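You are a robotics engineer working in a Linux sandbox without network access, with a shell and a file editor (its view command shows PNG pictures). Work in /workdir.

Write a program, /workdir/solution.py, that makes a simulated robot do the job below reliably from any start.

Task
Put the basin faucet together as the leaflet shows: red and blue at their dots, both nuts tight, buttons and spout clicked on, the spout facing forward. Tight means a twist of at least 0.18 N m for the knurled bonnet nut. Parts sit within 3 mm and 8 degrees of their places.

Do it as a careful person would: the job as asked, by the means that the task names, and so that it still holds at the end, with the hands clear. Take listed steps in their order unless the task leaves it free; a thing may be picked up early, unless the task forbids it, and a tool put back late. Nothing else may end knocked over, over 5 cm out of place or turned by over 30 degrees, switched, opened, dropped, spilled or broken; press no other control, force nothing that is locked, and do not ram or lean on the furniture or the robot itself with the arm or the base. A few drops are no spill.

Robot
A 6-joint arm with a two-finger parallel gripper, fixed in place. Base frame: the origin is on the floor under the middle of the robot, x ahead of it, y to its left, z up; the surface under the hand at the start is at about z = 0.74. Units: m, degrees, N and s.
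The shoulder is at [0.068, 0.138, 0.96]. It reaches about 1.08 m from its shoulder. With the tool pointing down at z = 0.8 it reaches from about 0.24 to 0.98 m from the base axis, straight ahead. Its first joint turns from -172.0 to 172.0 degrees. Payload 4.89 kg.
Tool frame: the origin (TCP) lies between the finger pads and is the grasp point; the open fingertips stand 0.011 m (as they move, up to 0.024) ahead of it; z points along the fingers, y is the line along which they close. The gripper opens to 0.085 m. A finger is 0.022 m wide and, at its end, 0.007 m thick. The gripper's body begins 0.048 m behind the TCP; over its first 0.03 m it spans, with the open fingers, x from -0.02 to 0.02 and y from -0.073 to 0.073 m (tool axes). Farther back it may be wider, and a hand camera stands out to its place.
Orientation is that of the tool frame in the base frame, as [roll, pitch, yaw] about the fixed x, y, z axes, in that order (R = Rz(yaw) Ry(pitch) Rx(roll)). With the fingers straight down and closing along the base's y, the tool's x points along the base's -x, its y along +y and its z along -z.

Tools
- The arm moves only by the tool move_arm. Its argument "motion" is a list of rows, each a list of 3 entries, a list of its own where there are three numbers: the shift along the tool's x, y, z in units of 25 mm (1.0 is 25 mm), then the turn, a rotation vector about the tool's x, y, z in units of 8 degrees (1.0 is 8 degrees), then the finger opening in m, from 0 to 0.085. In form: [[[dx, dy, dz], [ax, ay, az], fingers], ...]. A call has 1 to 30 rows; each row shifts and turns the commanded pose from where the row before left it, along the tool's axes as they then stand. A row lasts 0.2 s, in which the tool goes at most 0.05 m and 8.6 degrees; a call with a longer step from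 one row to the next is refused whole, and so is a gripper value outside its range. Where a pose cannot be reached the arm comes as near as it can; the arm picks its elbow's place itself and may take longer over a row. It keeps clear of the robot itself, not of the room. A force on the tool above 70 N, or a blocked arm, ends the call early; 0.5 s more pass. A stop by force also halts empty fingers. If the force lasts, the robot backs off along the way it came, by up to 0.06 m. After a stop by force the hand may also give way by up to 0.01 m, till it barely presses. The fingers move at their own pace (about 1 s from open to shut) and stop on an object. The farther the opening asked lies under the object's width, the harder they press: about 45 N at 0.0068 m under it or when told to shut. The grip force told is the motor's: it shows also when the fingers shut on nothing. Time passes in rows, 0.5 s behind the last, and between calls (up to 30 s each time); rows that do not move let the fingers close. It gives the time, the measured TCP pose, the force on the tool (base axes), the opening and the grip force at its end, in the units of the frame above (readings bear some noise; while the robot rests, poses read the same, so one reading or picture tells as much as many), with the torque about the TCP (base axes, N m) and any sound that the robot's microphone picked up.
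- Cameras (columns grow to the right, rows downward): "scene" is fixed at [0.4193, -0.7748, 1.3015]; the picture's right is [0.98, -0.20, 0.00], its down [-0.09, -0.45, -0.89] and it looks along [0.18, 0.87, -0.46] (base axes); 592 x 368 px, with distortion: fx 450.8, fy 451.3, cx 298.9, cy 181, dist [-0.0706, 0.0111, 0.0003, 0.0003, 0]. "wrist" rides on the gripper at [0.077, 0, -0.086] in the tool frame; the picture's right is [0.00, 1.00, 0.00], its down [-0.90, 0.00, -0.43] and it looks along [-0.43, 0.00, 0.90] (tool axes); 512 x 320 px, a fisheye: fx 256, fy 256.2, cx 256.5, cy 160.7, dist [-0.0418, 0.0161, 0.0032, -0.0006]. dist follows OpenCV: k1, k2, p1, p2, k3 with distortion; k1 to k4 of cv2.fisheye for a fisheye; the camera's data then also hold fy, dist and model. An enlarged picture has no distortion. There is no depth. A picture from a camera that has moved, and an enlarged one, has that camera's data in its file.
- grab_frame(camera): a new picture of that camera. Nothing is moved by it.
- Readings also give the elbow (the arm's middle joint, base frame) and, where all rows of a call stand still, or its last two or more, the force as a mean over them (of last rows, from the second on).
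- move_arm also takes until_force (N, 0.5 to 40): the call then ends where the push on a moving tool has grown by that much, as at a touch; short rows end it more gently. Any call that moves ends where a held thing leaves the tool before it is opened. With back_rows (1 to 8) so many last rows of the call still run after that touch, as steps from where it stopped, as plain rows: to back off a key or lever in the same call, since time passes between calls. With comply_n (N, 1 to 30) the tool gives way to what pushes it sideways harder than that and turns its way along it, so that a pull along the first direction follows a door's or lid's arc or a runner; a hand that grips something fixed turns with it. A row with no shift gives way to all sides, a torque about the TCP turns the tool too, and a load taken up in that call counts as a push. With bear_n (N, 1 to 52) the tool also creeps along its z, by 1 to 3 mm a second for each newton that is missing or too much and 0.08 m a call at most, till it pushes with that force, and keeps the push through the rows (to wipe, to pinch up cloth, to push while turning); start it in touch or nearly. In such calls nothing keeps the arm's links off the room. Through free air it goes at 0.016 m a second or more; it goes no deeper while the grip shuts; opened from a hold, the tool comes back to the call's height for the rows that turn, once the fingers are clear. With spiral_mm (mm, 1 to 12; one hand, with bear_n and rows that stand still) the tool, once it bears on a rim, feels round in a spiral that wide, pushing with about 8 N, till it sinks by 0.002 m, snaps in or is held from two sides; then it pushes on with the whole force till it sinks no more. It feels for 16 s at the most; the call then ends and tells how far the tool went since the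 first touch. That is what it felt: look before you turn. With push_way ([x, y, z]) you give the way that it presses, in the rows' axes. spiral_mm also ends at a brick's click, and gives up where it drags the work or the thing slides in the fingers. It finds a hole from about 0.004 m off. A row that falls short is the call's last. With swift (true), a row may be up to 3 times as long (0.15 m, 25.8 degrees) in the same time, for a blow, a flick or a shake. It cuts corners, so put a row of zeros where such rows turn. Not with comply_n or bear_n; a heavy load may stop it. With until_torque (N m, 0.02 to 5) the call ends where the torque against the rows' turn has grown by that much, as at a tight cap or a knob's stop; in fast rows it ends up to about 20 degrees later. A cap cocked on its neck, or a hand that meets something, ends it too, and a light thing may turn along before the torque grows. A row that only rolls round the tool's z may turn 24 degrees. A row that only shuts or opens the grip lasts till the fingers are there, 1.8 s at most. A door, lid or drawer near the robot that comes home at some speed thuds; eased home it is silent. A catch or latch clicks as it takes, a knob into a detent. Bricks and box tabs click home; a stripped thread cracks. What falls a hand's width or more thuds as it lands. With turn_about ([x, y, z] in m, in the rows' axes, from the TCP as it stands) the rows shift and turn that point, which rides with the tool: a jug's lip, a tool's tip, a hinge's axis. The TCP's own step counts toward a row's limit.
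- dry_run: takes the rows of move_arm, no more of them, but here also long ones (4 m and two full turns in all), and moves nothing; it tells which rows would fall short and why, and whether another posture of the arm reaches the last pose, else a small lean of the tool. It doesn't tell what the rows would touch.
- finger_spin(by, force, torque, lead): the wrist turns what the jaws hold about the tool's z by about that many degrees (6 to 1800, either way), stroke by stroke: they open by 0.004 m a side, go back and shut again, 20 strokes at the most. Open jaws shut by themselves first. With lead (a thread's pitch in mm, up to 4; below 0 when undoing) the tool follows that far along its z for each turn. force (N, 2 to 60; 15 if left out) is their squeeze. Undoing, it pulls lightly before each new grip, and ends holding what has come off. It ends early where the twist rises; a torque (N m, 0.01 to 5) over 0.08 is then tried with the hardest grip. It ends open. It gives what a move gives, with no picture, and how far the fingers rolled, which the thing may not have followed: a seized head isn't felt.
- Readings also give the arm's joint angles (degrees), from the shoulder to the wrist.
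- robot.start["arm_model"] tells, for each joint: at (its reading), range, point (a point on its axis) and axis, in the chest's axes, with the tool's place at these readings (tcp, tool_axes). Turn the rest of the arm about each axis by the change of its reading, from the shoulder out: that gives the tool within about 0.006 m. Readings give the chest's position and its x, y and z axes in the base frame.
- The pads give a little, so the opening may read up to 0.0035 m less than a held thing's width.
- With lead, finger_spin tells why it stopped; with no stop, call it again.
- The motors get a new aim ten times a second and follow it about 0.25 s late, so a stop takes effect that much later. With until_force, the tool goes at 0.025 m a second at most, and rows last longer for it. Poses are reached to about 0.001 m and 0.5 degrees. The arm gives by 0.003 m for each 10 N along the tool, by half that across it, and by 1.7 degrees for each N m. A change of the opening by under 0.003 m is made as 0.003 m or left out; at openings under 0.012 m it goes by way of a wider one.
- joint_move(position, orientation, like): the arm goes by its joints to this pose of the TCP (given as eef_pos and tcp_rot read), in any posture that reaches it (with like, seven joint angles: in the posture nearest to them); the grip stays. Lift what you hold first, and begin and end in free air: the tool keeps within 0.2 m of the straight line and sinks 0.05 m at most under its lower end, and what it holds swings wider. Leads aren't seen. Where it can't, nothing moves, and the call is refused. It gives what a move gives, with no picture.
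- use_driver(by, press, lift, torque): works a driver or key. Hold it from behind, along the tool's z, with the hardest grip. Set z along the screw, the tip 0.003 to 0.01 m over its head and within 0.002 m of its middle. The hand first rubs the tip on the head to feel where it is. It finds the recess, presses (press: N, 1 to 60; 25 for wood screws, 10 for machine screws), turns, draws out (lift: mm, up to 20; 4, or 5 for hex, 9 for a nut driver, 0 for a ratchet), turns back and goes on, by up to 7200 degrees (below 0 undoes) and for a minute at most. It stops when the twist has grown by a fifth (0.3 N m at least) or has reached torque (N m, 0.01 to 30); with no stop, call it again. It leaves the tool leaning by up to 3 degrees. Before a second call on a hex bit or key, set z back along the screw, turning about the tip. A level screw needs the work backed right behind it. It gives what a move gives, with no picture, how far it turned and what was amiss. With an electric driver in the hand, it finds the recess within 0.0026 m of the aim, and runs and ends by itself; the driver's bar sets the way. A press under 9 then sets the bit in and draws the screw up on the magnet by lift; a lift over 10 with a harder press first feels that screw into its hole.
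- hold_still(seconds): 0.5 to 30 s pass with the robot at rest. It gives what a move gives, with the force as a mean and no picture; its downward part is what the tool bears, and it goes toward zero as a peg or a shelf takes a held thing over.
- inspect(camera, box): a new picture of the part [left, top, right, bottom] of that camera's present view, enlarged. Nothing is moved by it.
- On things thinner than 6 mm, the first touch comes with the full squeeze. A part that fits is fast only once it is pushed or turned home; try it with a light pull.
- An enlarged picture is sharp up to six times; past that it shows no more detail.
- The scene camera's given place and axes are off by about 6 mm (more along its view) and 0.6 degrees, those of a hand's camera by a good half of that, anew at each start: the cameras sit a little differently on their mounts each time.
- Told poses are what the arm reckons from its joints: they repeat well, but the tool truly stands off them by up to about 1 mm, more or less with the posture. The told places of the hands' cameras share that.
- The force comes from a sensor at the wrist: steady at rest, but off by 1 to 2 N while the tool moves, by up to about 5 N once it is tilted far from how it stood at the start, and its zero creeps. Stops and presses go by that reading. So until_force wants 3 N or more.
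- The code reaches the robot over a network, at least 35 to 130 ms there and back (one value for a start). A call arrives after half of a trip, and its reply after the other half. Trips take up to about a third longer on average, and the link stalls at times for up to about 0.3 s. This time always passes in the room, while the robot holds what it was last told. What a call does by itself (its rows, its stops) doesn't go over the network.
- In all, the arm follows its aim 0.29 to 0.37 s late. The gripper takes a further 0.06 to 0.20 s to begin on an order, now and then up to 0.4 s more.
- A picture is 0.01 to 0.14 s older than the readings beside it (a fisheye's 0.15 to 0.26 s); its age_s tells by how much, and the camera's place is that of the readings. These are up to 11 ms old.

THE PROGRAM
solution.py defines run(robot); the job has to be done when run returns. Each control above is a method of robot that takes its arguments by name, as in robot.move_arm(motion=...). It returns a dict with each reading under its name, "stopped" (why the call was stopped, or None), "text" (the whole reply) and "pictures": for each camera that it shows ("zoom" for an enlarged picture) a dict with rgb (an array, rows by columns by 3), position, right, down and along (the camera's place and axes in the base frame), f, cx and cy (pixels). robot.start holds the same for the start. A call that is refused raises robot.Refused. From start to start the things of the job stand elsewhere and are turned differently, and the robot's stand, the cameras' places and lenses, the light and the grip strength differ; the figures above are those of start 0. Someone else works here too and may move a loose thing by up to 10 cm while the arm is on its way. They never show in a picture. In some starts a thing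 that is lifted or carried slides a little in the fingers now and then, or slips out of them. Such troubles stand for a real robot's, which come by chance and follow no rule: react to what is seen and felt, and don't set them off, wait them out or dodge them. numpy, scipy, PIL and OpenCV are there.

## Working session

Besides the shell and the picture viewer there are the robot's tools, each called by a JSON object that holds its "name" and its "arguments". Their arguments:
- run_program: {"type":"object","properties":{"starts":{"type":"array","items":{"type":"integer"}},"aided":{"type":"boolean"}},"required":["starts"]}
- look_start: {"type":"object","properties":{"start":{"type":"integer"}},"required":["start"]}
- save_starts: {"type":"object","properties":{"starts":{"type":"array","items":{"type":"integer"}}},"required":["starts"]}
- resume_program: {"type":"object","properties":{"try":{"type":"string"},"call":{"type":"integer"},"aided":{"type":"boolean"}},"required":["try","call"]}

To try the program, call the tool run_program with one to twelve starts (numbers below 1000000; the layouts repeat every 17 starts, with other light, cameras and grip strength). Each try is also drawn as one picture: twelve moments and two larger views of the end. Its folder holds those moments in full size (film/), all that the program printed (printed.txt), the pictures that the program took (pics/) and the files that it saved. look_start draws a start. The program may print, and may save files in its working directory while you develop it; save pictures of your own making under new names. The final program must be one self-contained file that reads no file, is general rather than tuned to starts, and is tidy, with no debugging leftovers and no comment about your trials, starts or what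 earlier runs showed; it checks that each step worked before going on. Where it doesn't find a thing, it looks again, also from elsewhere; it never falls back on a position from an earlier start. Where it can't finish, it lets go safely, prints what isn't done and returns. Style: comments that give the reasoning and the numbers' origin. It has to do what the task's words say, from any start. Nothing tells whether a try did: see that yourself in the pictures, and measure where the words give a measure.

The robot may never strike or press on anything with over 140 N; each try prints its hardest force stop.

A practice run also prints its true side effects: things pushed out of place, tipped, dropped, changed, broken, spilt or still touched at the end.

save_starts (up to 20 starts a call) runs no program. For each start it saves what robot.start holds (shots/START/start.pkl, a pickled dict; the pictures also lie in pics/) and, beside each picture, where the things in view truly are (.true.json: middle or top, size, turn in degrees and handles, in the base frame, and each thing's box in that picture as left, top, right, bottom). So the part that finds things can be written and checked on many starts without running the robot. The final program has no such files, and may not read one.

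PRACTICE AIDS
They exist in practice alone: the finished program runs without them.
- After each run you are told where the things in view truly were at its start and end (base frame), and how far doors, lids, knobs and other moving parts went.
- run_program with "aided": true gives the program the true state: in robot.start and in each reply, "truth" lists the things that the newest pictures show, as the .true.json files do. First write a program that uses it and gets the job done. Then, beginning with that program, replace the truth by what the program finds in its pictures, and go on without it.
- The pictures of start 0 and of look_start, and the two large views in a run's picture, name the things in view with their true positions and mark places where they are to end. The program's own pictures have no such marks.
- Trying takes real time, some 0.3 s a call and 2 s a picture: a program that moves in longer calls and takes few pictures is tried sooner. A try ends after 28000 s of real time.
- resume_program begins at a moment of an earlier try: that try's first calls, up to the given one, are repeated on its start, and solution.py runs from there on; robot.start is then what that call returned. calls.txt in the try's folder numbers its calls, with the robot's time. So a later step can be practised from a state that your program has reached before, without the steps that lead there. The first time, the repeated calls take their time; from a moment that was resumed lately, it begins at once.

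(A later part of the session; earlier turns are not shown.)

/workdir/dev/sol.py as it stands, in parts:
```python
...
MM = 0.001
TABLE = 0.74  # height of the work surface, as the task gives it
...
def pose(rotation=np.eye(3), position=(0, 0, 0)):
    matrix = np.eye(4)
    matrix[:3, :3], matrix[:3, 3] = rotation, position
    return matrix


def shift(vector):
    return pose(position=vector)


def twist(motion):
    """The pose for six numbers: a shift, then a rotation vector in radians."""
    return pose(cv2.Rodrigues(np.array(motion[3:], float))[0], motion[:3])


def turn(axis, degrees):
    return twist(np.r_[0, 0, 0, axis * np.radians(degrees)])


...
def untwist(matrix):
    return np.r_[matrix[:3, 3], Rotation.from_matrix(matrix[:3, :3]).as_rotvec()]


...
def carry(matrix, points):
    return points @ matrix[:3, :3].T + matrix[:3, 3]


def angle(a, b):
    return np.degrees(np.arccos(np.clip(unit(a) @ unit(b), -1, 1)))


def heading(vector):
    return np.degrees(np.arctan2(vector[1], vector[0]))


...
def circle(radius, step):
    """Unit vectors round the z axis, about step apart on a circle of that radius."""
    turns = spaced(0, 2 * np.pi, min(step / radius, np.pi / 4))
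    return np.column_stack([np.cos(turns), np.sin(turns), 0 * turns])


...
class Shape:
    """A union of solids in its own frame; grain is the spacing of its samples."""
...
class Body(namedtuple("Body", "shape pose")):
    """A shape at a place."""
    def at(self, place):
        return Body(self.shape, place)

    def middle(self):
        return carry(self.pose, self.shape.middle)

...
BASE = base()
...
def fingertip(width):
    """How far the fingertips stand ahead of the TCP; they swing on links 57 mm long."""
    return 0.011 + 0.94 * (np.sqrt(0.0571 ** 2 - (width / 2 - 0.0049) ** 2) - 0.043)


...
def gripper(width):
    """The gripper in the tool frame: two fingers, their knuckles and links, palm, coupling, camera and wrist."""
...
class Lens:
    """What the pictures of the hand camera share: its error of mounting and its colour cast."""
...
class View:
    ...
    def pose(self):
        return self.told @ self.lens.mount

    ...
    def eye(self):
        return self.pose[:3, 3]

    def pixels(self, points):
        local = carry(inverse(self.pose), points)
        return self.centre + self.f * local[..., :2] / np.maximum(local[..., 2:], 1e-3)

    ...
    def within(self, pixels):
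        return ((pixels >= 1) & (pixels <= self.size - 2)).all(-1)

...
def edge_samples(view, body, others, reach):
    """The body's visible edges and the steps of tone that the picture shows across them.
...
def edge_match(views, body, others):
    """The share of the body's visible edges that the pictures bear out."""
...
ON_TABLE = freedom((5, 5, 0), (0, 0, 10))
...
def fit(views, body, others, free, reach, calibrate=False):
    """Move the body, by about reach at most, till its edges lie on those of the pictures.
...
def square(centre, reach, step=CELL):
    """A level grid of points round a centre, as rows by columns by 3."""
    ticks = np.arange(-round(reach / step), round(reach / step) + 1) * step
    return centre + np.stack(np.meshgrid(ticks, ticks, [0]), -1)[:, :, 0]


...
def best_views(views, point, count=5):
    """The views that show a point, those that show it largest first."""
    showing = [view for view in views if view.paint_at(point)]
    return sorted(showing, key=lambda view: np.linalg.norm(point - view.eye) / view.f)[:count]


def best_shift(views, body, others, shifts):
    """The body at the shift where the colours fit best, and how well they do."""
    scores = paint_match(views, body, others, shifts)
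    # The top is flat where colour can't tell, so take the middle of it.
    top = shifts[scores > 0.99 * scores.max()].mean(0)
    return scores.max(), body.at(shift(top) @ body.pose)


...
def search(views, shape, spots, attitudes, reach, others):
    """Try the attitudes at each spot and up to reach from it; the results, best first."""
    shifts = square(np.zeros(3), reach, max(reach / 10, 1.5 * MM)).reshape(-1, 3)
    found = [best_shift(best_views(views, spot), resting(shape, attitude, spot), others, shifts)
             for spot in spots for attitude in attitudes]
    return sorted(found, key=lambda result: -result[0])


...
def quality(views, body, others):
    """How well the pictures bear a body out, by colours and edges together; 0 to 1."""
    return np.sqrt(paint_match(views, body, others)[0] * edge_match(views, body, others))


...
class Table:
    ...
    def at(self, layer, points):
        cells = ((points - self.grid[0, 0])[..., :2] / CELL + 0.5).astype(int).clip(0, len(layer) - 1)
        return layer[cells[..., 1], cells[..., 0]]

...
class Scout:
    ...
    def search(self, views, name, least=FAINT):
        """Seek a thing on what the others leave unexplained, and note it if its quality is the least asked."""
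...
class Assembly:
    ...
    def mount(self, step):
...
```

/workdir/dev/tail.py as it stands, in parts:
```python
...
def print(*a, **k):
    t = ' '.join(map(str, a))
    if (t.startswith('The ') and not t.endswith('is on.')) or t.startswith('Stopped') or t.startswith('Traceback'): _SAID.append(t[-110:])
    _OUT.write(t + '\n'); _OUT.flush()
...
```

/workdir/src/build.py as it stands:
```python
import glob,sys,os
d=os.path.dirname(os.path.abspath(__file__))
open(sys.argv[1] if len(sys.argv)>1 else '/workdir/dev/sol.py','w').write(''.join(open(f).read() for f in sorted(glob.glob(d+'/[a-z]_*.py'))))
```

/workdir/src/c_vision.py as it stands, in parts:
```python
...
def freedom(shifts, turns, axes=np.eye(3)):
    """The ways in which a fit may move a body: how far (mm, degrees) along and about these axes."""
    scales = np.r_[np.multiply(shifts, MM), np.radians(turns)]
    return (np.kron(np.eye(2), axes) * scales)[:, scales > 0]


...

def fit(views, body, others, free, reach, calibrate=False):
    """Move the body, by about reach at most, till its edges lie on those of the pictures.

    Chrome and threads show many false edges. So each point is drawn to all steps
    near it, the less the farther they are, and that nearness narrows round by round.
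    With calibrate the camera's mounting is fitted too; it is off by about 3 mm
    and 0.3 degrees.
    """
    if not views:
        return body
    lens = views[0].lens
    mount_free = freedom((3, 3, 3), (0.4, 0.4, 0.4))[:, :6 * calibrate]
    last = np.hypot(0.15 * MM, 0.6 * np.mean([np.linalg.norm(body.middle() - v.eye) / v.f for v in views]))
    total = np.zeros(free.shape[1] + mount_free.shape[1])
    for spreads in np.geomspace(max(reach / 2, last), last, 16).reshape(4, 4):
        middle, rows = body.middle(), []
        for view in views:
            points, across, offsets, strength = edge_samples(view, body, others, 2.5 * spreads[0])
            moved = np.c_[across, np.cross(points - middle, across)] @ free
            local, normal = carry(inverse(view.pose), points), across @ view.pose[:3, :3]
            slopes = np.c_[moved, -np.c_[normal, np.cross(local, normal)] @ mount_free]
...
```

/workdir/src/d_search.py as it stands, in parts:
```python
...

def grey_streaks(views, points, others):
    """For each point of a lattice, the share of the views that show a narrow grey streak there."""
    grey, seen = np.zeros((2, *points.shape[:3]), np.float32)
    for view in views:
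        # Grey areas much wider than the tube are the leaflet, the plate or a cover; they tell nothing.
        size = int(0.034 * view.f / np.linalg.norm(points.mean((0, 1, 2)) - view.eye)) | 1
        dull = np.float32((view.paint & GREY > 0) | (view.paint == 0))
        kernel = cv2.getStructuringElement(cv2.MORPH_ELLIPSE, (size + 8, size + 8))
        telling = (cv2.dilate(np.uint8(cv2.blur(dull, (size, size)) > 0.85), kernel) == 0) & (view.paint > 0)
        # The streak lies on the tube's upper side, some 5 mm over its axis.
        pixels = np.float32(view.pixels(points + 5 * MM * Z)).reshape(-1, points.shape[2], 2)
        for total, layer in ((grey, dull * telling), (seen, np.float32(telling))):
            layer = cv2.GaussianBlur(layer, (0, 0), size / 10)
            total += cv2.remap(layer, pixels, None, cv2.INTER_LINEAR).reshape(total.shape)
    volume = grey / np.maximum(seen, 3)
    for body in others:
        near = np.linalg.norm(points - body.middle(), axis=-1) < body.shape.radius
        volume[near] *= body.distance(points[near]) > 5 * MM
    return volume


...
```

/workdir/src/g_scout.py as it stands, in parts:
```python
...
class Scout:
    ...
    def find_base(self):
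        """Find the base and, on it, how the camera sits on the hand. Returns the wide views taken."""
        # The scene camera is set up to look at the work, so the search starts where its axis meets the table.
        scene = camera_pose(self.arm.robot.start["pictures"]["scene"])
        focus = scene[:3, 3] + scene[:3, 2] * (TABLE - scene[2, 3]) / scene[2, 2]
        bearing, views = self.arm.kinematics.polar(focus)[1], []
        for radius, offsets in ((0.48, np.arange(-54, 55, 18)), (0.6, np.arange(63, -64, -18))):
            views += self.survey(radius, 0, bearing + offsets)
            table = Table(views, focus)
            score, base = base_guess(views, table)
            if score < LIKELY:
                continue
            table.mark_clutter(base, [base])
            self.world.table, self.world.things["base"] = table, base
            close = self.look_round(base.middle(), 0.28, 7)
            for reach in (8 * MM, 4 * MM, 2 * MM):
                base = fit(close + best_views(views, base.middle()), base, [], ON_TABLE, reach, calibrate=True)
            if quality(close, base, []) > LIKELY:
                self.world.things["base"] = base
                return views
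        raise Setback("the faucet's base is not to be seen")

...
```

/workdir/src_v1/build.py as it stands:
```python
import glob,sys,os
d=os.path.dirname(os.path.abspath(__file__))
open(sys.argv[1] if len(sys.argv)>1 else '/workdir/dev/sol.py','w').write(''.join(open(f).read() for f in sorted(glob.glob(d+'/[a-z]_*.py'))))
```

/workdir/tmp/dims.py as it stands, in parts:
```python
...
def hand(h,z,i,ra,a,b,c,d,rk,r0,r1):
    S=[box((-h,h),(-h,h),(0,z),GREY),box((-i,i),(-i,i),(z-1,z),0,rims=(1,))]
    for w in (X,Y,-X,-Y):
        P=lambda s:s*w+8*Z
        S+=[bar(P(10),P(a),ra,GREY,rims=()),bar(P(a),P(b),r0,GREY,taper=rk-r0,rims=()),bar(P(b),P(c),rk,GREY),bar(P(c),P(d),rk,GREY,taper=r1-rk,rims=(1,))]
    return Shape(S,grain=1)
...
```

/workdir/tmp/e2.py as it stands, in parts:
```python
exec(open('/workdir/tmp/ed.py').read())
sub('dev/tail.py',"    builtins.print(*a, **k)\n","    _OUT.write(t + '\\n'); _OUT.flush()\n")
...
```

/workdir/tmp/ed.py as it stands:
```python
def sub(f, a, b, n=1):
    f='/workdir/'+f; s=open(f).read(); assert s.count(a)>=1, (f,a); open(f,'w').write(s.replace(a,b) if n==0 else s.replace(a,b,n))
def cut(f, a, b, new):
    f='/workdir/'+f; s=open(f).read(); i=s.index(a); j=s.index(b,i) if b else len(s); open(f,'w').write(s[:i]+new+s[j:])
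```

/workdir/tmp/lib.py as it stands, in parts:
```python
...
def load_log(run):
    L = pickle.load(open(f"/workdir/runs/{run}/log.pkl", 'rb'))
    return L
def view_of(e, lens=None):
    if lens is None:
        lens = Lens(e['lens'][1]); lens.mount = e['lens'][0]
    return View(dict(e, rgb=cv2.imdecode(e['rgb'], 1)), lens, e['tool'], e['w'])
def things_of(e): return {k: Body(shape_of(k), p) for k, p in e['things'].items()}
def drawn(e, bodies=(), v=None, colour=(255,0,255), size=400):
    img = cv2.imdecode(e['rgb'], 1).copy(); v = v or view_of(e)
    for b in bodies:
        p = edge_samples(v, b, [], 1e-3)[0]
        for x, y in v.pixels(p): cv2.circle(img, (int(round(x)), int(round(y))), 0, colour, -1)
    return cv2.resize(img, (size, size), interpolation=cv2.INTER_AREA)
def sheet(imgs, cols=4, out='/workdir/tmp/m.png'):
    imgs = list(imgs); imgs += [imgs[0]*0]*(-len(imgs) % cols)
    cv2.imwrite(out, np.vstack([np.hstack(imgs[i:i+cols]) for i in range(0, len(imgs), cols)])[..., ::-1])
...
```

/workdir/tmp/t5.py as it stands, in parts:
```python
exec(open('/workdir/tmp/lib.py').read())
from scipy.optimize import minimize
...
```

View /workdir/tmp/m.png

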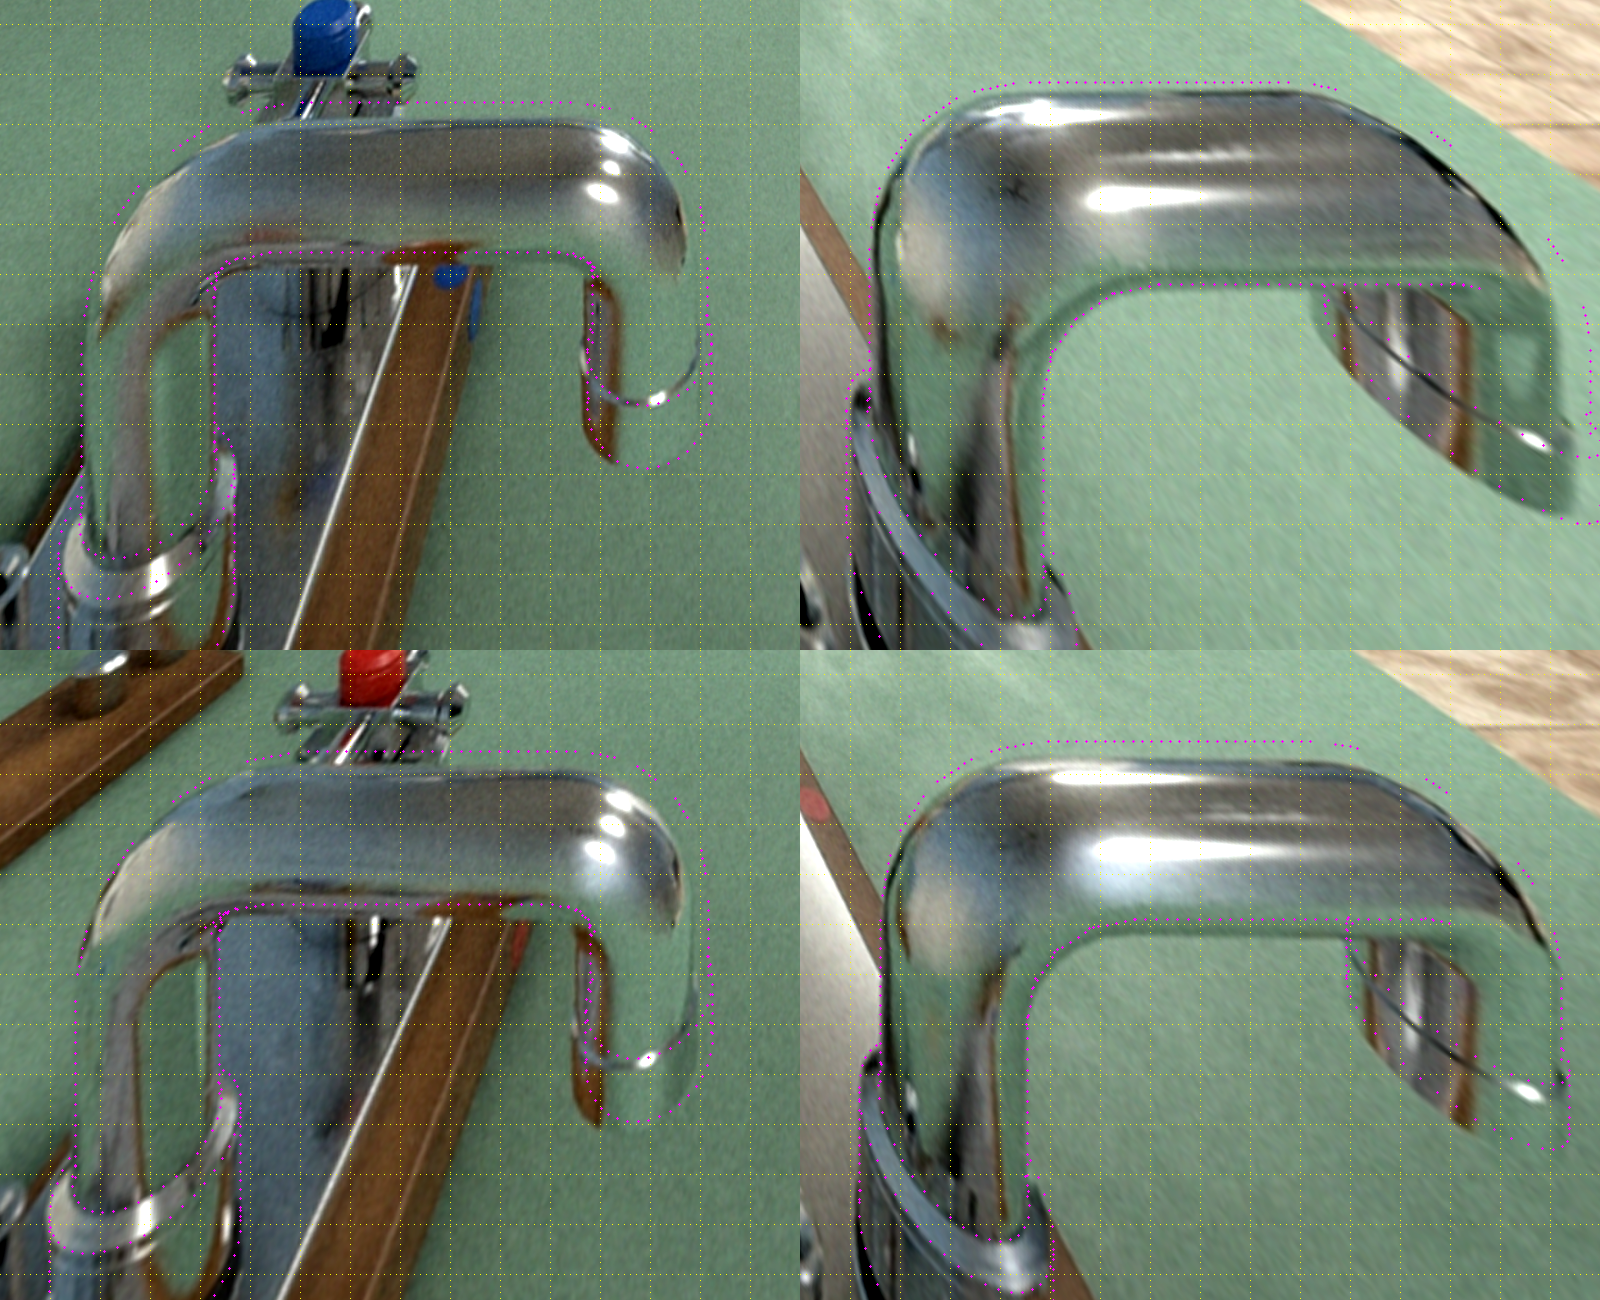

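```bash
cd /workdir; cat > tmp/t6.py <<'E'
import re,glob,numpy as np,os
for d in sorted(glob.glob('runs/02[45]_*')):
    f=d+'/trace.txt' if os.path.exists(d+'/trace.txt') else d+'/printed.txt'
    T=open(f).read()
    E=np.array([m.split() for m in re.findall(r'search:(?!spout|rest).*err\[(.*)\]',T)],float)
    E=E[np.linalg.norm(E,axis=1)<15]
    print(d[-3:], re.search(r'find_base: ->  (.*)',T).group(1), 'n',T.count('base_guess'), 'med',np.median(E,0)[:2].round(1),'max',abs(E[:,:2]).max().round(1))
E
python3 tmp/t6.py
```

```text
170 [654.12 210.34 -78.48] mount [-1.77  0.47  4.38  1.47 -6.23 -2.53] n 1 med [0.  0.6] max 1.2
171 [557.11 599.44 -12.01] mount [-0.27 -0.62  1.19  0.33 -0.86 -3.88] n 1 med [ 0.6 -1.4] max 1.9
172 [449.42 453.88 -13.6 ] mount [ 0.07 -0.86 -3.17  2.28 -7.7   5.69] n 1 med [ 0.2 -0.5] max 1.0
173 [448.45 672.92  -4.75] mount [-1.31 -2.32 -8.4  -2.96 -0.32 -2.63] n 1 med [ 0.4 -0.4] max 1.8
174 [592.52 571.79 -14.22] mount [-2.01 -2.89 -2.89  7.75  5.71 -2.83] n 1 med [ 0.4 -0.1] max 1.3
175 [745.54 235.31 -38.62] mount [-1.39 -1.    1.15 -2.84  1.41 -4.83] n 1 med [-0.2  0. ] max 1.4
176 [275.69 665.23   2.11] mount [ 0.85 -0.06  0.28  0.9   4.27  1.9 ] n 1 med [ 0.2 -0.1] max 1.3
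177 [634.68 401.87 -31.47] mount [-4.25  0.67  1.62  4.31 12.19  3.42] n 1 med [3.6 2.4] max 4.9
178 [449.33 595.     0.61] mount [-0.42 -2.78  0.92  1.04  3.26 -0.31] n 1 med [-0.2 -0.3] max 1.2
179 [266.57 677.69   6.91] mount [ 0.04 -2.62 10.44  9.32  1.82  5.87] n 2 med [ 1.  -0.4] max 3.0
180 [225.16 622.34  11.3 ] mount [ 1.59 -2.14 -2.15 -2.62  3.28 -2.23] n 1 med [-0.5 -0.4] max 2.4
181 [340.81 688.9    2.16] mount [-5.37 -1.53 -0.36 -6.78 -0.11  0.53] n 1 med [-0.2 -0.5] max 2.3
182 [428.14 531.44  -7.89] mount [-1.64 -0.09  1.54 -3.   -0.26 -2.41] n 1 med [-1.2 -0.5] max 2.0
183 [404.19 504.09 -11.27] mount [-1.92 -0.99 -3.05  0.43 -1.    2.31] n 1 med [ 0.4 -0.2] max 1.3
184 [642.62 320.37 -36.57] mount [-3.48  0.86  3.72 -5.18  3.43 -3.12] n 1 med [-0.2 -1. ] max 1.8
185 [664.51 265.86 -38.99] mount [-0.19  1.68  1.    4.33  5.83  2.96] n 1 med [ 0.7 -0.5] max 1.5
186 [590.18 377.39 -33.59] mount [ 0.5  -0.5  -4.03  5.99 10.9  -1.68] n 1 med [-0.4 -0.3] max 1.4
```

```bash
cd /workdir; cat > tmp/t7.py <<'E'
exec(open('/workdir/tmp/lib.py').read())
L=load_log('024_start177')
lens=Lens(L[-1]['lens'][1]); 
idx=[i for i,e in enumerate(L) if e['ctx'] and e['ctx'][0].startswith('find_base')]
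V=[view_of(L[i],lens) for i in idx]; wide,close=V[:7],V[7:]
for v in close: print(v.eye.round(2), 'yaw',round(heading(v.hand.pose[:3,0])), 'tilt', round(angle(v.pose[:3,2],-Z)))
base=things_of(L[7])['base']; print('guess',untwist(base.pose)[[0,1,5]]*[1e3,1e3,57.3])
for reach in (8,4,2,4,2,2):
    base=fit(close+best_views(wide,base.middle()),base,[],ON_TABLE,reach*MM,calibrate=True)
    print(reach,untwist(base.pose)[[0,1,5]]*[1e3,1e3,57.3],untwist(lens.mount)*1e3,quality(close,base,[]),edge_match(close,base,[]))
sheet([drawn(L[i],[base],v,size=480) for i,v in zip(idx[7:],close)])
lens.mount=np.eye(4); base=Body(BASE,shift([.62965,.40005,TABLE])@turn(Z,-31.6))
for reach in (4,2,2):
    base=fit(close+best_views(wide,base.middle()),base,[],ON_TABLE,reach*MM,calibrate=True)
    print(reach,untwist(base.pose)[[0,1,5]]*[1e3,1e3,57.3],untwist(lens.mount)*1e3,quality(close,base,[]),edge_match(close,base,[]))
E
python3 tmp/t7.py
```

```text
[0.85 0.4  0.98] yaw 0 tilt 45
[0.69 0.19 0.98] yaw -75 tilt 46
[0.57 0.29 1.04] yaw -120 tilt 26
[0.65 0.42 1.07] yaw -135 tilt 4
[0.45 0.29 0.98] yaw -150 tilt 46
[0.49 0.55 0.98] yaw 135 tilt 45
[0.69 0.61 0.98] yaw 75 tilt 45
guess [637.64 402.33 -32.23]
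8 [635.14 402.56 -31.48] [-3.92  1.45  0.86  4.75 12.    2.04] 0.460491993192639 0.28985763911023193
4 [634.78 402.21 -31.37] [-4.29  1.15  1.3   4.89 12.51  2.61] 0.47342404892838835 0.3013596331286391
2 [634.68 401.87 -31.47] [-4.25  0.67  1.62  4.31 12.19  3.42] 0.4818181606741806 0.3092108649493288
4 [633.76 401.19 -31.47] [-3.41 -0.04  1.66  5.16 10.45  2.71] 0.5171590965500878 0.3359306589601777
2 [632.62 400.28 -31.5 ] [-3.01 -1.31  1.02  6.04  9.71  1.8 ] 0.5604434608024633 0.3845082983743485
2 [630.87 400.12 -31.5 ] [-1.51 -3.23  0.28  3.19  8.95  4.24] 0.6458461603249772 0.47235186211743074
4 [630.26 399.92 -31.17] [ 0.26 -3.33 -3.47 -4.63  2.47 -7.07] 0.5183448314805211 0.3267911593531921
2 [630.84 400.09 -30.92] [ -0.03  -8.82  -0.92 -17.55   3.29  -8.33] 0.6324902465020289 0.4634698286647815
2 [630.91 400.09 -31.02] [ -0.16  -8.9   -0.15 -17.53   3.95  -5.52] 0.6408209175424993 0.46922759233681116
```

View /workdir/tmp/m.png

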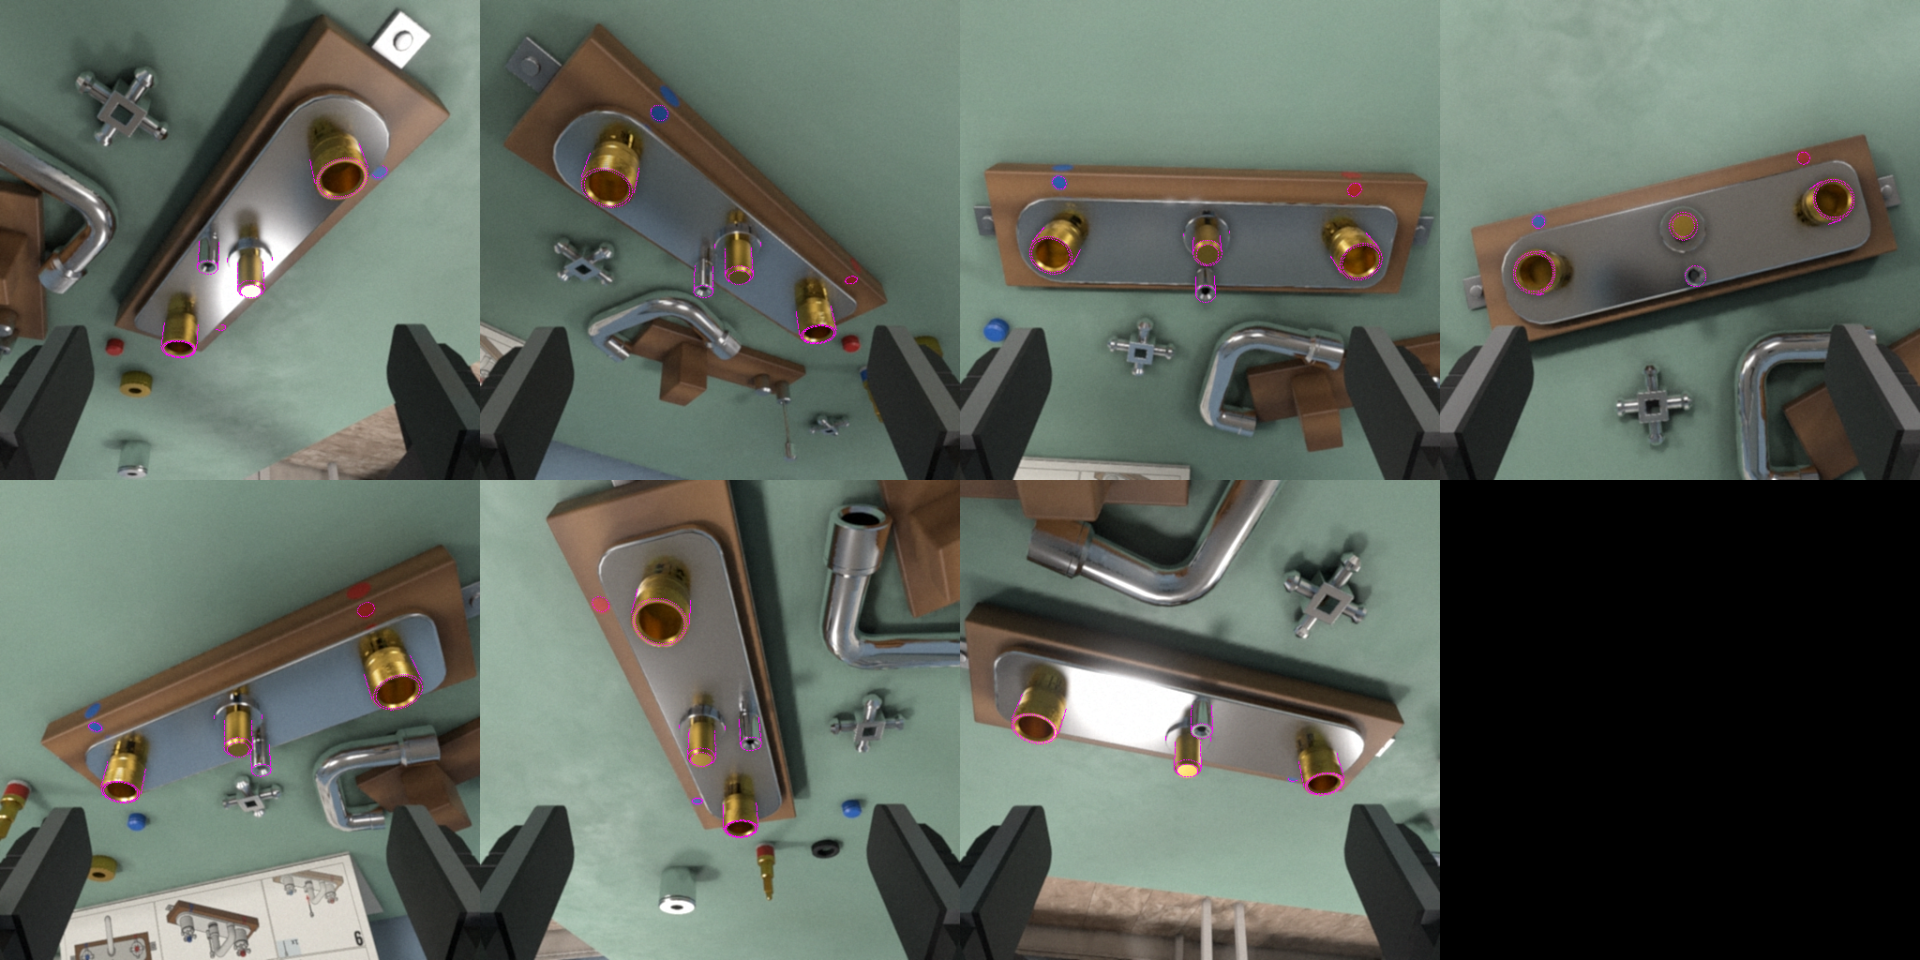

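```bash
cd /workdir; cat > tmp/t8.py <<'E'
exec(open('/workdir/tmp/lib.py').read())
import glob,time
def rough(views, base):
    rows, seen = [], []
    for view in views:
        across = view.pose[:3, :2].T
        shifts = square(np.zeros(3), 0.015, 1 * MM).reshape(-1, 3)[:, :2] @ across
        seen.append(across @ (best_shift([view], base, [], shifts)[1].middle() - base.middle()))
        rows.append(np.c_[across[:, :2], -np.eye(2)])
    A,b=np.vstack(rows), np.concatenate(seen)
    x = np.linalg.lstsq(A,b, rcond=None)[0]
    return x, (A@x-b)
for d in sorted(glob.glob('runs/02[45]_*')):
    L=load_log(d[5:])
    lens=Lens(L[-1]['lens'][1])
    idx=[i for i,e in enumerate(L) if e['ctx'] and e['ctx'][0].startswith('find_base')][:14]
    V=[view_of(L[i],lens) for i in idx]; wide,close=V[:7],V[7:]
    base=things_of(L[7])['base']; t0=time.time()
    x,res=rough(close,base)
    base=base.at(shift([*x[:2],0])@base.pose); lens.mount=lens.mount@shift([*x[2:],0])
    s=f"{d[-3:]} rough {x*1e3} res {abs(res).max()*1e3:.1f} "
    for reach in (4,2,2,2):
        base=fit(close+best_views(wide,base.middle()),base,[],ON_TABLE,reach*MM,calibrate=True)
        s+=f" {quality(close,base,[]):.2f}"
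    old=things_of(L[-1])['base']
    print(s,untwist(lens.mount)*1e3, 'vs old', (base.middle()-old.middle())[:2]*1e3, f"{time.time()-t0:.0f}s")
E
python3 tmp/t8.py
```

```text
170 rough [ 0.52 -4.69 -3.92  0.58] res 1.0  0.70 0.70 0.70 0.70 [-1.77  0.47  4.38  1.46 -6.24 -2.54] vs old [ 0. -0.] 2s
171 rough [-1.63 -1.16  0.11 -0.64] res 1.7  0.72 0.72 0.72 0.72 [-0.27 -0.63  1.19  0.32 -0.87 -3.91] vs old [-0. -0.] 2s
172 rough [ 1.96 -2.7  -2.01 -1.61] res 2.8  0.68 0.68 0.68 0.68 [ 0.07 -0.86 -3.16  2.28 -7.7   5.69] vs old [ 0. -0.] 2s
173 rough [ 4.03 -0.33 -1.71 -2.45] res 1.7  0.67 0.67 0.67 0.67 [-1.32 -2.33 -8.4  -2.98 -0.3  -2.58] vs old [ 0. -0.] 1s
174 rough [-4.29 -2.26  0.12 -4.63] res 2.0  0.65 0.65 0.65 0.65 [-2.01 -2.89 -2.89  7.74  5.7  -2.85] vs old [ 0. -0.] 2s
175 rough [ 0.56 -0.4  -0.49 -0.5 ] res 1.5  0.68 0.67 0.67 0.67 [-1.4  -0.99  1.14 -2.82  1.43 -4.85] vs old [-0.  0.] 2s
176 rough [-1.52  0.29  2.48 -0.01] res 1.5  0.62 0.62 0.62 0.62 [ 0.84 -0.08  0.25  0.86  4.32  2.07] vs old [-0.01 -0.  ] 2s
177 rough [-7.2  -1.71  2.56 -3.49] res 1.7  0.64 0.64 0.64 0.64 [ -0.17  -8.71  -0.17 -16.81   4.    -5.76] vs old [-3.77 -1.79] 2s
178 rough [-2.64 -0.76  0.68 -2.94] res 3.0  0.65 0.65 0.65 0.65 [-0.42 -2.77  0.92  1.05  3.26 -0.3 ] vs old [ 0. -0.] 2s
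179 rough [-0.53 -9.71 -1.65 -3.16] res 5.2  0.57 0.60 0.60 0.60 [ -0.95  -9.92   8.89 -18.7    5.62   5.38] vs old [ 0.02 -0.17] 2s
180 rough [-2.   -0.71  2.2  -0.82] res 2.5  0.63 0.63 0.63 0.63 [ 1.59 -2.19 -2.13 -2.73  3.29 -2.22] vs old [ 0. -0.] 2s
181 rough [ 7.44 -2.18 -5.79 -0.08] res 3.3  0.65 0.65 0.65 0.65 [-5.38 -1.55 -0.36 -6.83 -0.08  0.51] vs old [0. 0.] 2s
182 rough [ 1.04  0.94 -1.1   0.69] res 2.2  0.68 0.68 0.68 0.68 [-1.65 -0.09  1.55 -3.01 -0.23 -2.42] vs old [-0. -0.] 2s
183 rough [ 1.71 -1.14 -1.84 -1.41] res 2.0  0.65 0.65 0.65 0.65 [-1.92 -1.   -3.04  0.4  -0.98  2.29] vs old [ 0. -0.] 2s
184 rough [ 5.33 -1.07 -3.63  2.49] res 1.9  0.67 0.67 0.67 0.67 [-3.48  0.86  3.71 -5.16  3.41 -3.11] vs old [-0.  0.] 2s
185 rough [ 0.05  2.08  1.4  -0.02] res 1.4  0.71 0.71 0.71 0.71 [-0.19  1.69  1.    4.36  5.82  2.98] vs old [-0.  0.] 2s
186 rough [-5.69  4.61  5.23 -2.73] res 3.1  0.68 0.68 0.68 0.68 [ 0.5  -0.49 -4.03  6.04 10.9  -1.7 ] vs old [0. 0.] 2s
```

```bash
cd /workdir; cat > tmp/t9.py <<'E'
exec(open('/workdir/tmp/lib.py').read())
import glob,time
ims=[]
for d in sorted(glob.glob('runs/02[45]_*')):
    L=load_log(d[5:]); e=L[3]
    lens=Lens(L[-1]['lens'][1]); lens.mount=L[-1]['lens'][0]
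    if d.endswith('177'): lens.mount=twist(np.array([ -0.17,-8.71,-0.17,-16.81,4.,-5.76])*MM)
    v=view_of(e,lens); img=cv2.imdecode(e['rgb'],1)
    # rectify on the plane x = -11 mm of the tool: y from -60..60, z from -15..20
    ys=np.r_[np.arange(-56,-36,0.2),np.arange(36,56,0.2)]; zs=np.arange(22,-8,-0.2)
    P=np.stack(np.meshgrid([-11],ys,zs,indexing='ij'),-1)[0].swapaxes(0,1)*MM
    im=cv2.remap(img,np.float32(v.pixels(carry(e['tool'],P))),None,cv2.INTER_CUBIC)
    im=np.uint8(np.clip(im*1.6,0,255)); im[55,::3]=(255,0,255); im[::3,[67,132]]=(255,0,255)
    im=cv2.resize(im,None,fx=1.5,fy=1.5); cv2.putText(im,d[-3:],(5,20),0,0.7,(255,0,0),2); ims.append(im)
sheet(ims,6)
E
python3 tmp/t9.py
```

```text
(no output)
```

View /workdir/tmp/m.png

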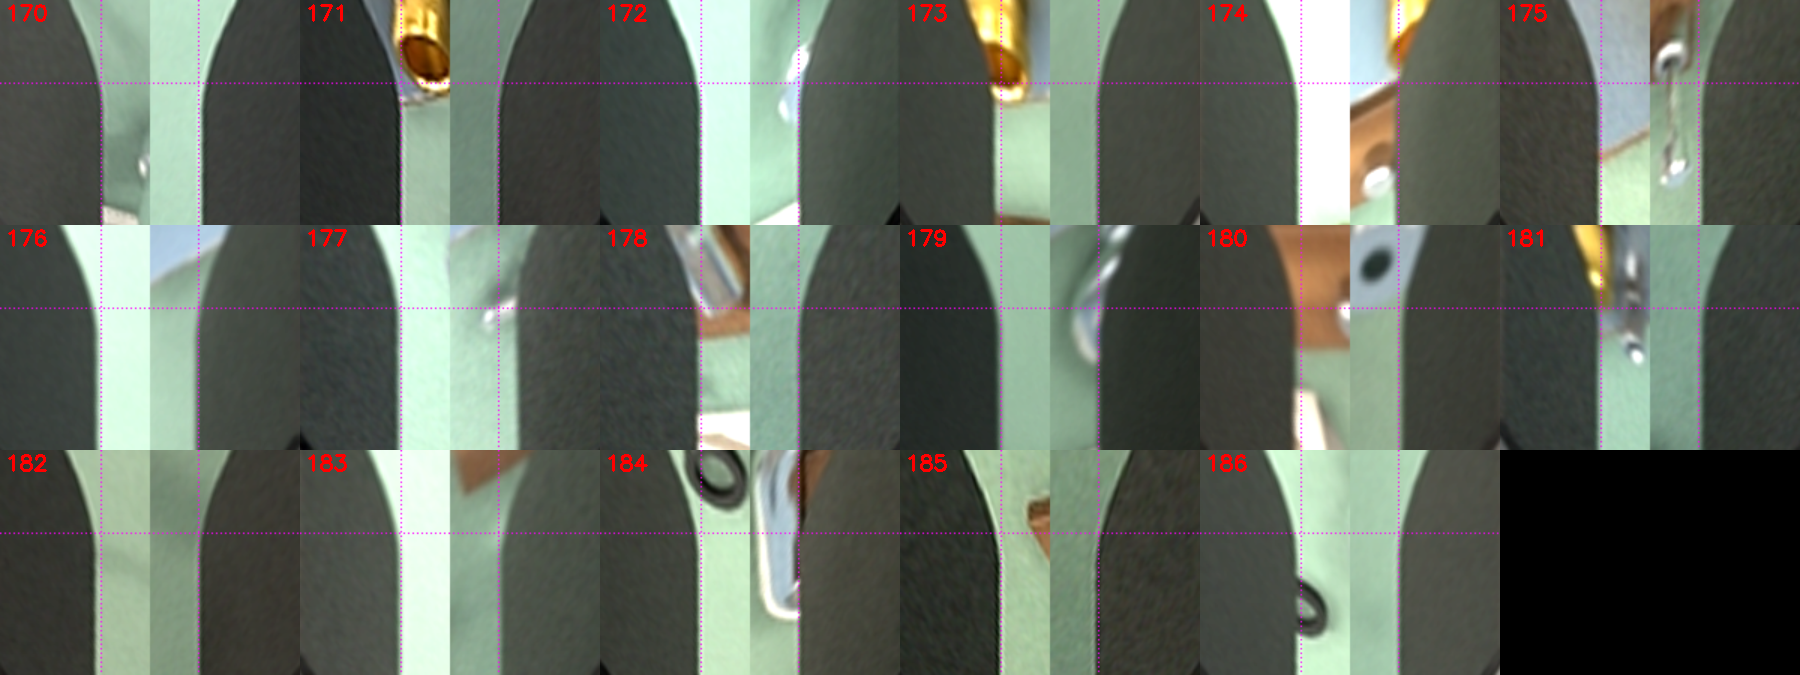

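```bash
cd /workdir; cat > tmp/t10.py <<'E'
exec(open('/workdir/tmp/lib.py').read())
import glob,time
ims=[]
for d in ('024_start171','024_start176','025_start185'):
    L=load_log(d); e=L[9]
    lens=Lens(L[-1]['lens'][1]); lens.mount=L[-1]['lens'][0]
    v=view_of(e,lens); img=cv2.imdecode(e['rgb'],1); print(e['w'], fingertip(e['w']))
    b=Body(Shape(gripper(e['w']).solids[:2]),e['tool']); p=edge_samples(v,b,[],1e-3)[0]; px=v.pixels(p)
    for x0 in (0,362):
        k=3.4; M=np.array([[k,0,-k*x0],[0,k,-k*330]])
        im=cv2.warpAffine(np.uint8(np.clip(img*1.7,0,255)),M,(510,620),flags=cv2.INTER_CUBIC)
        for x,y in px*k+M[:,2]: cv2.circle(im,(int(round(x)),int(round(y))),1,(255,0,255),-1)
        ims.append(im)
sheet(ims[:4],4)
E
python3 tmp/t10.py
```

```text
0.085 0.010974305786830896
0.085 0.010974305786830896
0.085 0.010974305786830896
```

View /workdir/tmp/m.png

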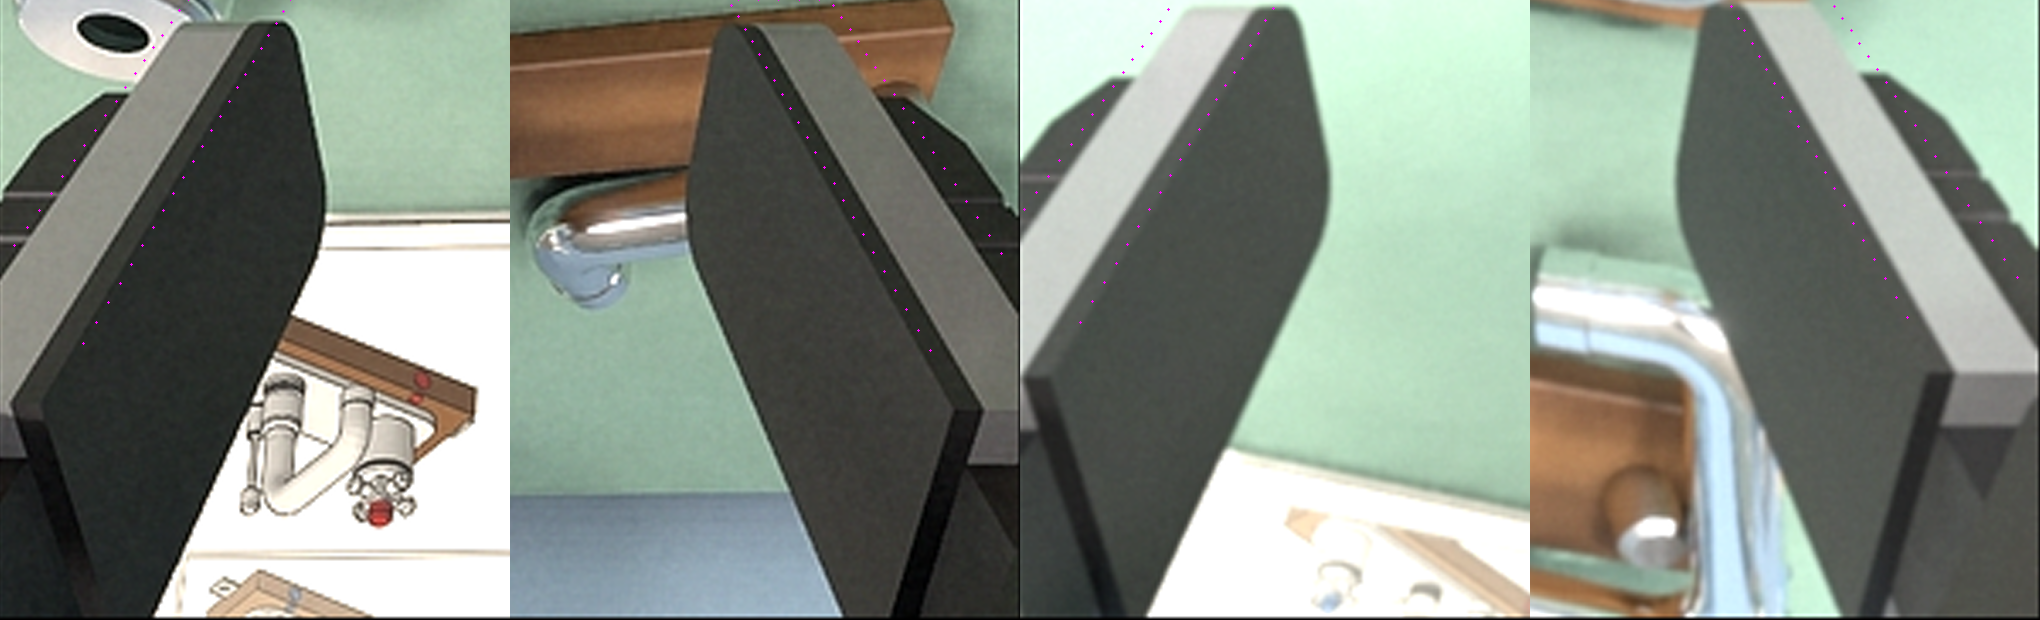

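```bash
cd /workdir; cat > tmp/t11.py <<'E'
exec(open('/workdir/tmp/lib.py').read())
import glob,time
# offsets of the pad outline in each run, under its calibration
for d in sorted(glob.glob('runs/02[45]_*')):
    L=load_log(d[5:]); lens=Lens(L[-1]['lens'][1]); lens.mount=L[-1]['lens'][0]
    out=[]
    for side in (-1,1):
      for pts,way in ((np.c_[np.full(12,-11),np.full(12,42.5*side),np.linspace(-20,4,12)],X),(np.c_[np.linspace(-5,5,12),np.full(12,42.5*side),np.full(12,11)],Z),(np.c_[np.full(12,11),np.full(12,44.3*side),np.linspace(-20,4,12)],Y*side),(np.c_[np.linspace(-9,9,12),np.full(12,42.5*side),np.full(12,-26.5)],Z)):
        res=[]
        for e in L[7:14]:
            v=view_of(e,lens); offs=np.arange(-6,6.01,0.1)
            P=carry(e['tool'],(pts[:,None]+offs[:,None]*way)*MM); px=v.pixels(P)
            ok=v.within(px).all(1)
            if ok.sum()<3: continue
            prof=cv2.remap(v.tones,np.float32(px[ok]),None,cv2.INTER_LINEAR).mean(0)
            g=np.linalg.norm(prof[4:]-prof[:-4],axis=1); res.append(offs[2:-2][g.argmax()])
        out.append(np.median(res) if res else np.nan)
    print(d[-3:],np.array(out), L[9]['w'])
E
python3 tmp/t11.py
```

```text
170 [ 0.2  1.1 -0.3  1.   0.8  0.1 -0.   nan] 0.085
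171 [ 1.1 -1.1  0.3 -0.6 -0.6  0.9 -0.7  0.4] 0.085
172 [ 0.7  0.5 -0.2  0.9 -0.1  0.9 -0.5  1.2] 0.085
173 [ 1.4 -0.   0.2  0.7  0.3  1.7 -0.3  1.7] 0.085
174 [ 0.7  0.4 -0.3  0.8 -0.7  1.8 -1.   0.4] 0.085
175 [ 0.8  0.3 -0.   0.6  0.5  1.1 -0.2  nan] 0.085
176 [ 0.8 -0.  -0.3 -0.  -0.6  1.4 -1.   1.5] 0.085
177 [ 1.8 -5.8 -0.5 -3.2  1.1  5.8 -1.4  nan] 0.085
178 [ 0.45  0.65 -0.2   1.25  0.4   0.45 -0.2   1.2 ] 0.085
179 [ 0.4  0.4 -0.4  nan -0.2  1.4 -0.8  nan] 0.085
180 [ 1.7   0.55  0.25   nan  0.75  0.8  -0.1    nan] 0.085
181 [ 1.7   0.4   0.3   0.35 -0.25  2.3  -0.6   2.3 ] 0.085
182 [ 1.    0.7   0.1   0.7   0.4   0.7  -0.15  0.9 ] 0.085
183 [ 0.4  0.8 -0.4  1.3  0.9  0.5 -0.1  0.8] 0.085
184 [ 1.   0.1 -0.   0.6 -0.2  1.1 -0.5  nan] 0.085
185 [ 0.8 -0.1 -0.1 -1.6 -0.5  1.3 -0.7  1.2] 0.085
186 [ 1.3  0.1  0.1  0.7 -0.2  1.4 -0.5  1.6] 0.085
```

```bash
cd /workdir; cat > tmp/e3.py <<'E'
exec(open('/workdir/tmp/ed.py').read())
sub('src/c_vision.py','def fit(views, body, others, free, reach, calibrate=False):','def fit(views, body, others, free, reach, mount_free=np.zeros((6, 0))):')
sub('src/c_vision.py','''    With calibrate the camera's mounting is fitted too; it is off by about 3 mm
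    and 0.3 degrees.
''','''    With mount_free the camera's mounting is fitted too.
''')
sub('src/c_vision.py','''    mount_free = freedom((3, 3, 3), (0.4, 0.4, 0.4))[:, :6 * calibrate]
''','')
sub('src/d_search.py','def grey_streaks(','''def calibrate(views, base):
    """Fit the base together with the camera's mounting, which is off by about 3 mm and 0.3 degrees."""
    # The colours tell how far each view sees the base aside: what turns with the hand is the camera's share.
    slopes, asides = [], []
    for view in views:
        across = view.pose[:3, :2].T
        seen = best_shift([view], base, [], square(np.zeros(3), 0.015, MM).reshape(-1, 3)[:, :2] @ across)[1]
        slopes.append(np.c_[across[:, :2], -np.eye(2)])
        asides.append(across @ (seen.middle() - base.middle()))
    own, mount = np.linalg.lstsq(np.vstack(slopes), np.concatenate(asides), rcond=None)[0].reshape(2, 2)
    base, views[0].lens.mount = base.at(shift([*own, 0]) @ base.pose), views[0].lens.mount @ shift([*mount, 0])
    # A tilt of the camera looks much like a shift, so it is let free only once the edges lie close.
    for reach, tilt in ((5, 0), (3, 0), (1.5, 0.4), (1.5, 0.4)):
        base = fit(views, base, [], ON_TABLE, reach * MM, freedom((3, 3, 3), (tilt, tilt, 0.4)))
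    return base


def grey_streaks(''')
sub('src/g_scout.py','''            for reach in (8 * MM, 4 * MM, 2 * MM):
                base = fit(close + best_views(views, base.middle()), base, [], ON_TABLE, reach, calibrate=True)
''','''            base = calibrate(close + best_views(views, base.middle()), base)
''')
E
python3 tmp/e3.py; cat > tmp/t8.py <<'E'
exec(open('/workdir/tmp/lib.py').read())
import glob,time
for d in sorted(glob.glob('runs/02[45]_*')):
    L=load_log(d[5:])
    lens=Lens(L[-1]['lens'][1])
    idx=[i for i,e in enumerate(L) if e['ctx'] and e['ctx'][0].startswith('find_base')][:14]
    V=[view_of(L[i],lens) for i in idx]; wide,close=V[:7],V[7:]
    base=things_of(L[7])['base']; t0=time.time()
    base=calibrate(close+best_views(wide,base.middle()),base)
    old=things_of(L[-1])['base']
    print(d[-3:],f"{quality(close,base,[]):.2f}",untwist(lens.mount)*1e3, 'vs old', (base.middle()-old.middle())[:2]*1e3, f"{time.time()-t0:.0f}s")
E
python3 tmp/t8.py
```

```text
170 0.70 [-1.75  0.48  4.35  1.5  -6.3  -2.51] vs old [ 0.   -0.01] 2s
171 0.72 [-0.25 -0.63  1.19  0.3  -0.93 -3.85] vs old [ 0. -0.] 1s
172 0.68 [ 0.07 -0.87 -3.19  2.26 -7.72  5.68] vs old [ 0.01 -0.01] 1s
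173 0.67 [-1.27 -2.34 -8.41 -3.01 -0.45 -2.72] vs old [-0.  0.] 1s
174 0.64 [-0.82 -6.47 -3.27 -4.59  1.42 -9.64] vs old [-0.09 -0.03] 1s
175 0.68 [-1.39 -1.01  1.16 -2.9   1.39 -4.97] vs old [ 0. -0.] 2s
176 0.62 [ 0.84 -0.06  0.21  0.96  4.32  1.81] vs old [-0.   -0.01] 1s
177 0.65 [-1.35 -3.4   0.31  2.69  8.5   4.74] vs old [-3.84 -1.75] 1s
178 0.65 [-0.43 -2.79  0.91  1.03  3.29 -0.26] vs old [-0.  0.] 1s
179 0.63 [ 0.17 -2.46 10.    9.8   1.29  3.63] vs old [ 0.18 -0.06] 2s
180 0.63 [ 1.62 -2.13 -2.17 -2.62  3.24 -2.18] vs old [-0.01  0.02] 1s
181 0.65 [-5.29 -1.52 -0.48 -6.64 -0.4   0.02] vs old [ 0.01 -0.03] 1s
182 0.68 [-1.64 -0.09  1.55 -2.99 -0.26 -2.37] vs old [ 0. -0.] 1s
183 0.65 [-1.91 -1.   -3.04  0.4  -1.05  2.33] vs old [ 0.   -0.01] 1s
184 0.67 [-3.47  0.87  3.71 -5.12  3.42 -3.08] vs old [-0. -0.] 1s
185 0.72 [-0.2   1.68  0.99  4.32  5.84  3.03] vs old [-0.01 -0.  ] 1s
186 0.68 [ 0.52 -0.47 -4.08  6.1  10.8  -1.55] vs old [-0.   -0.01] 1s
```

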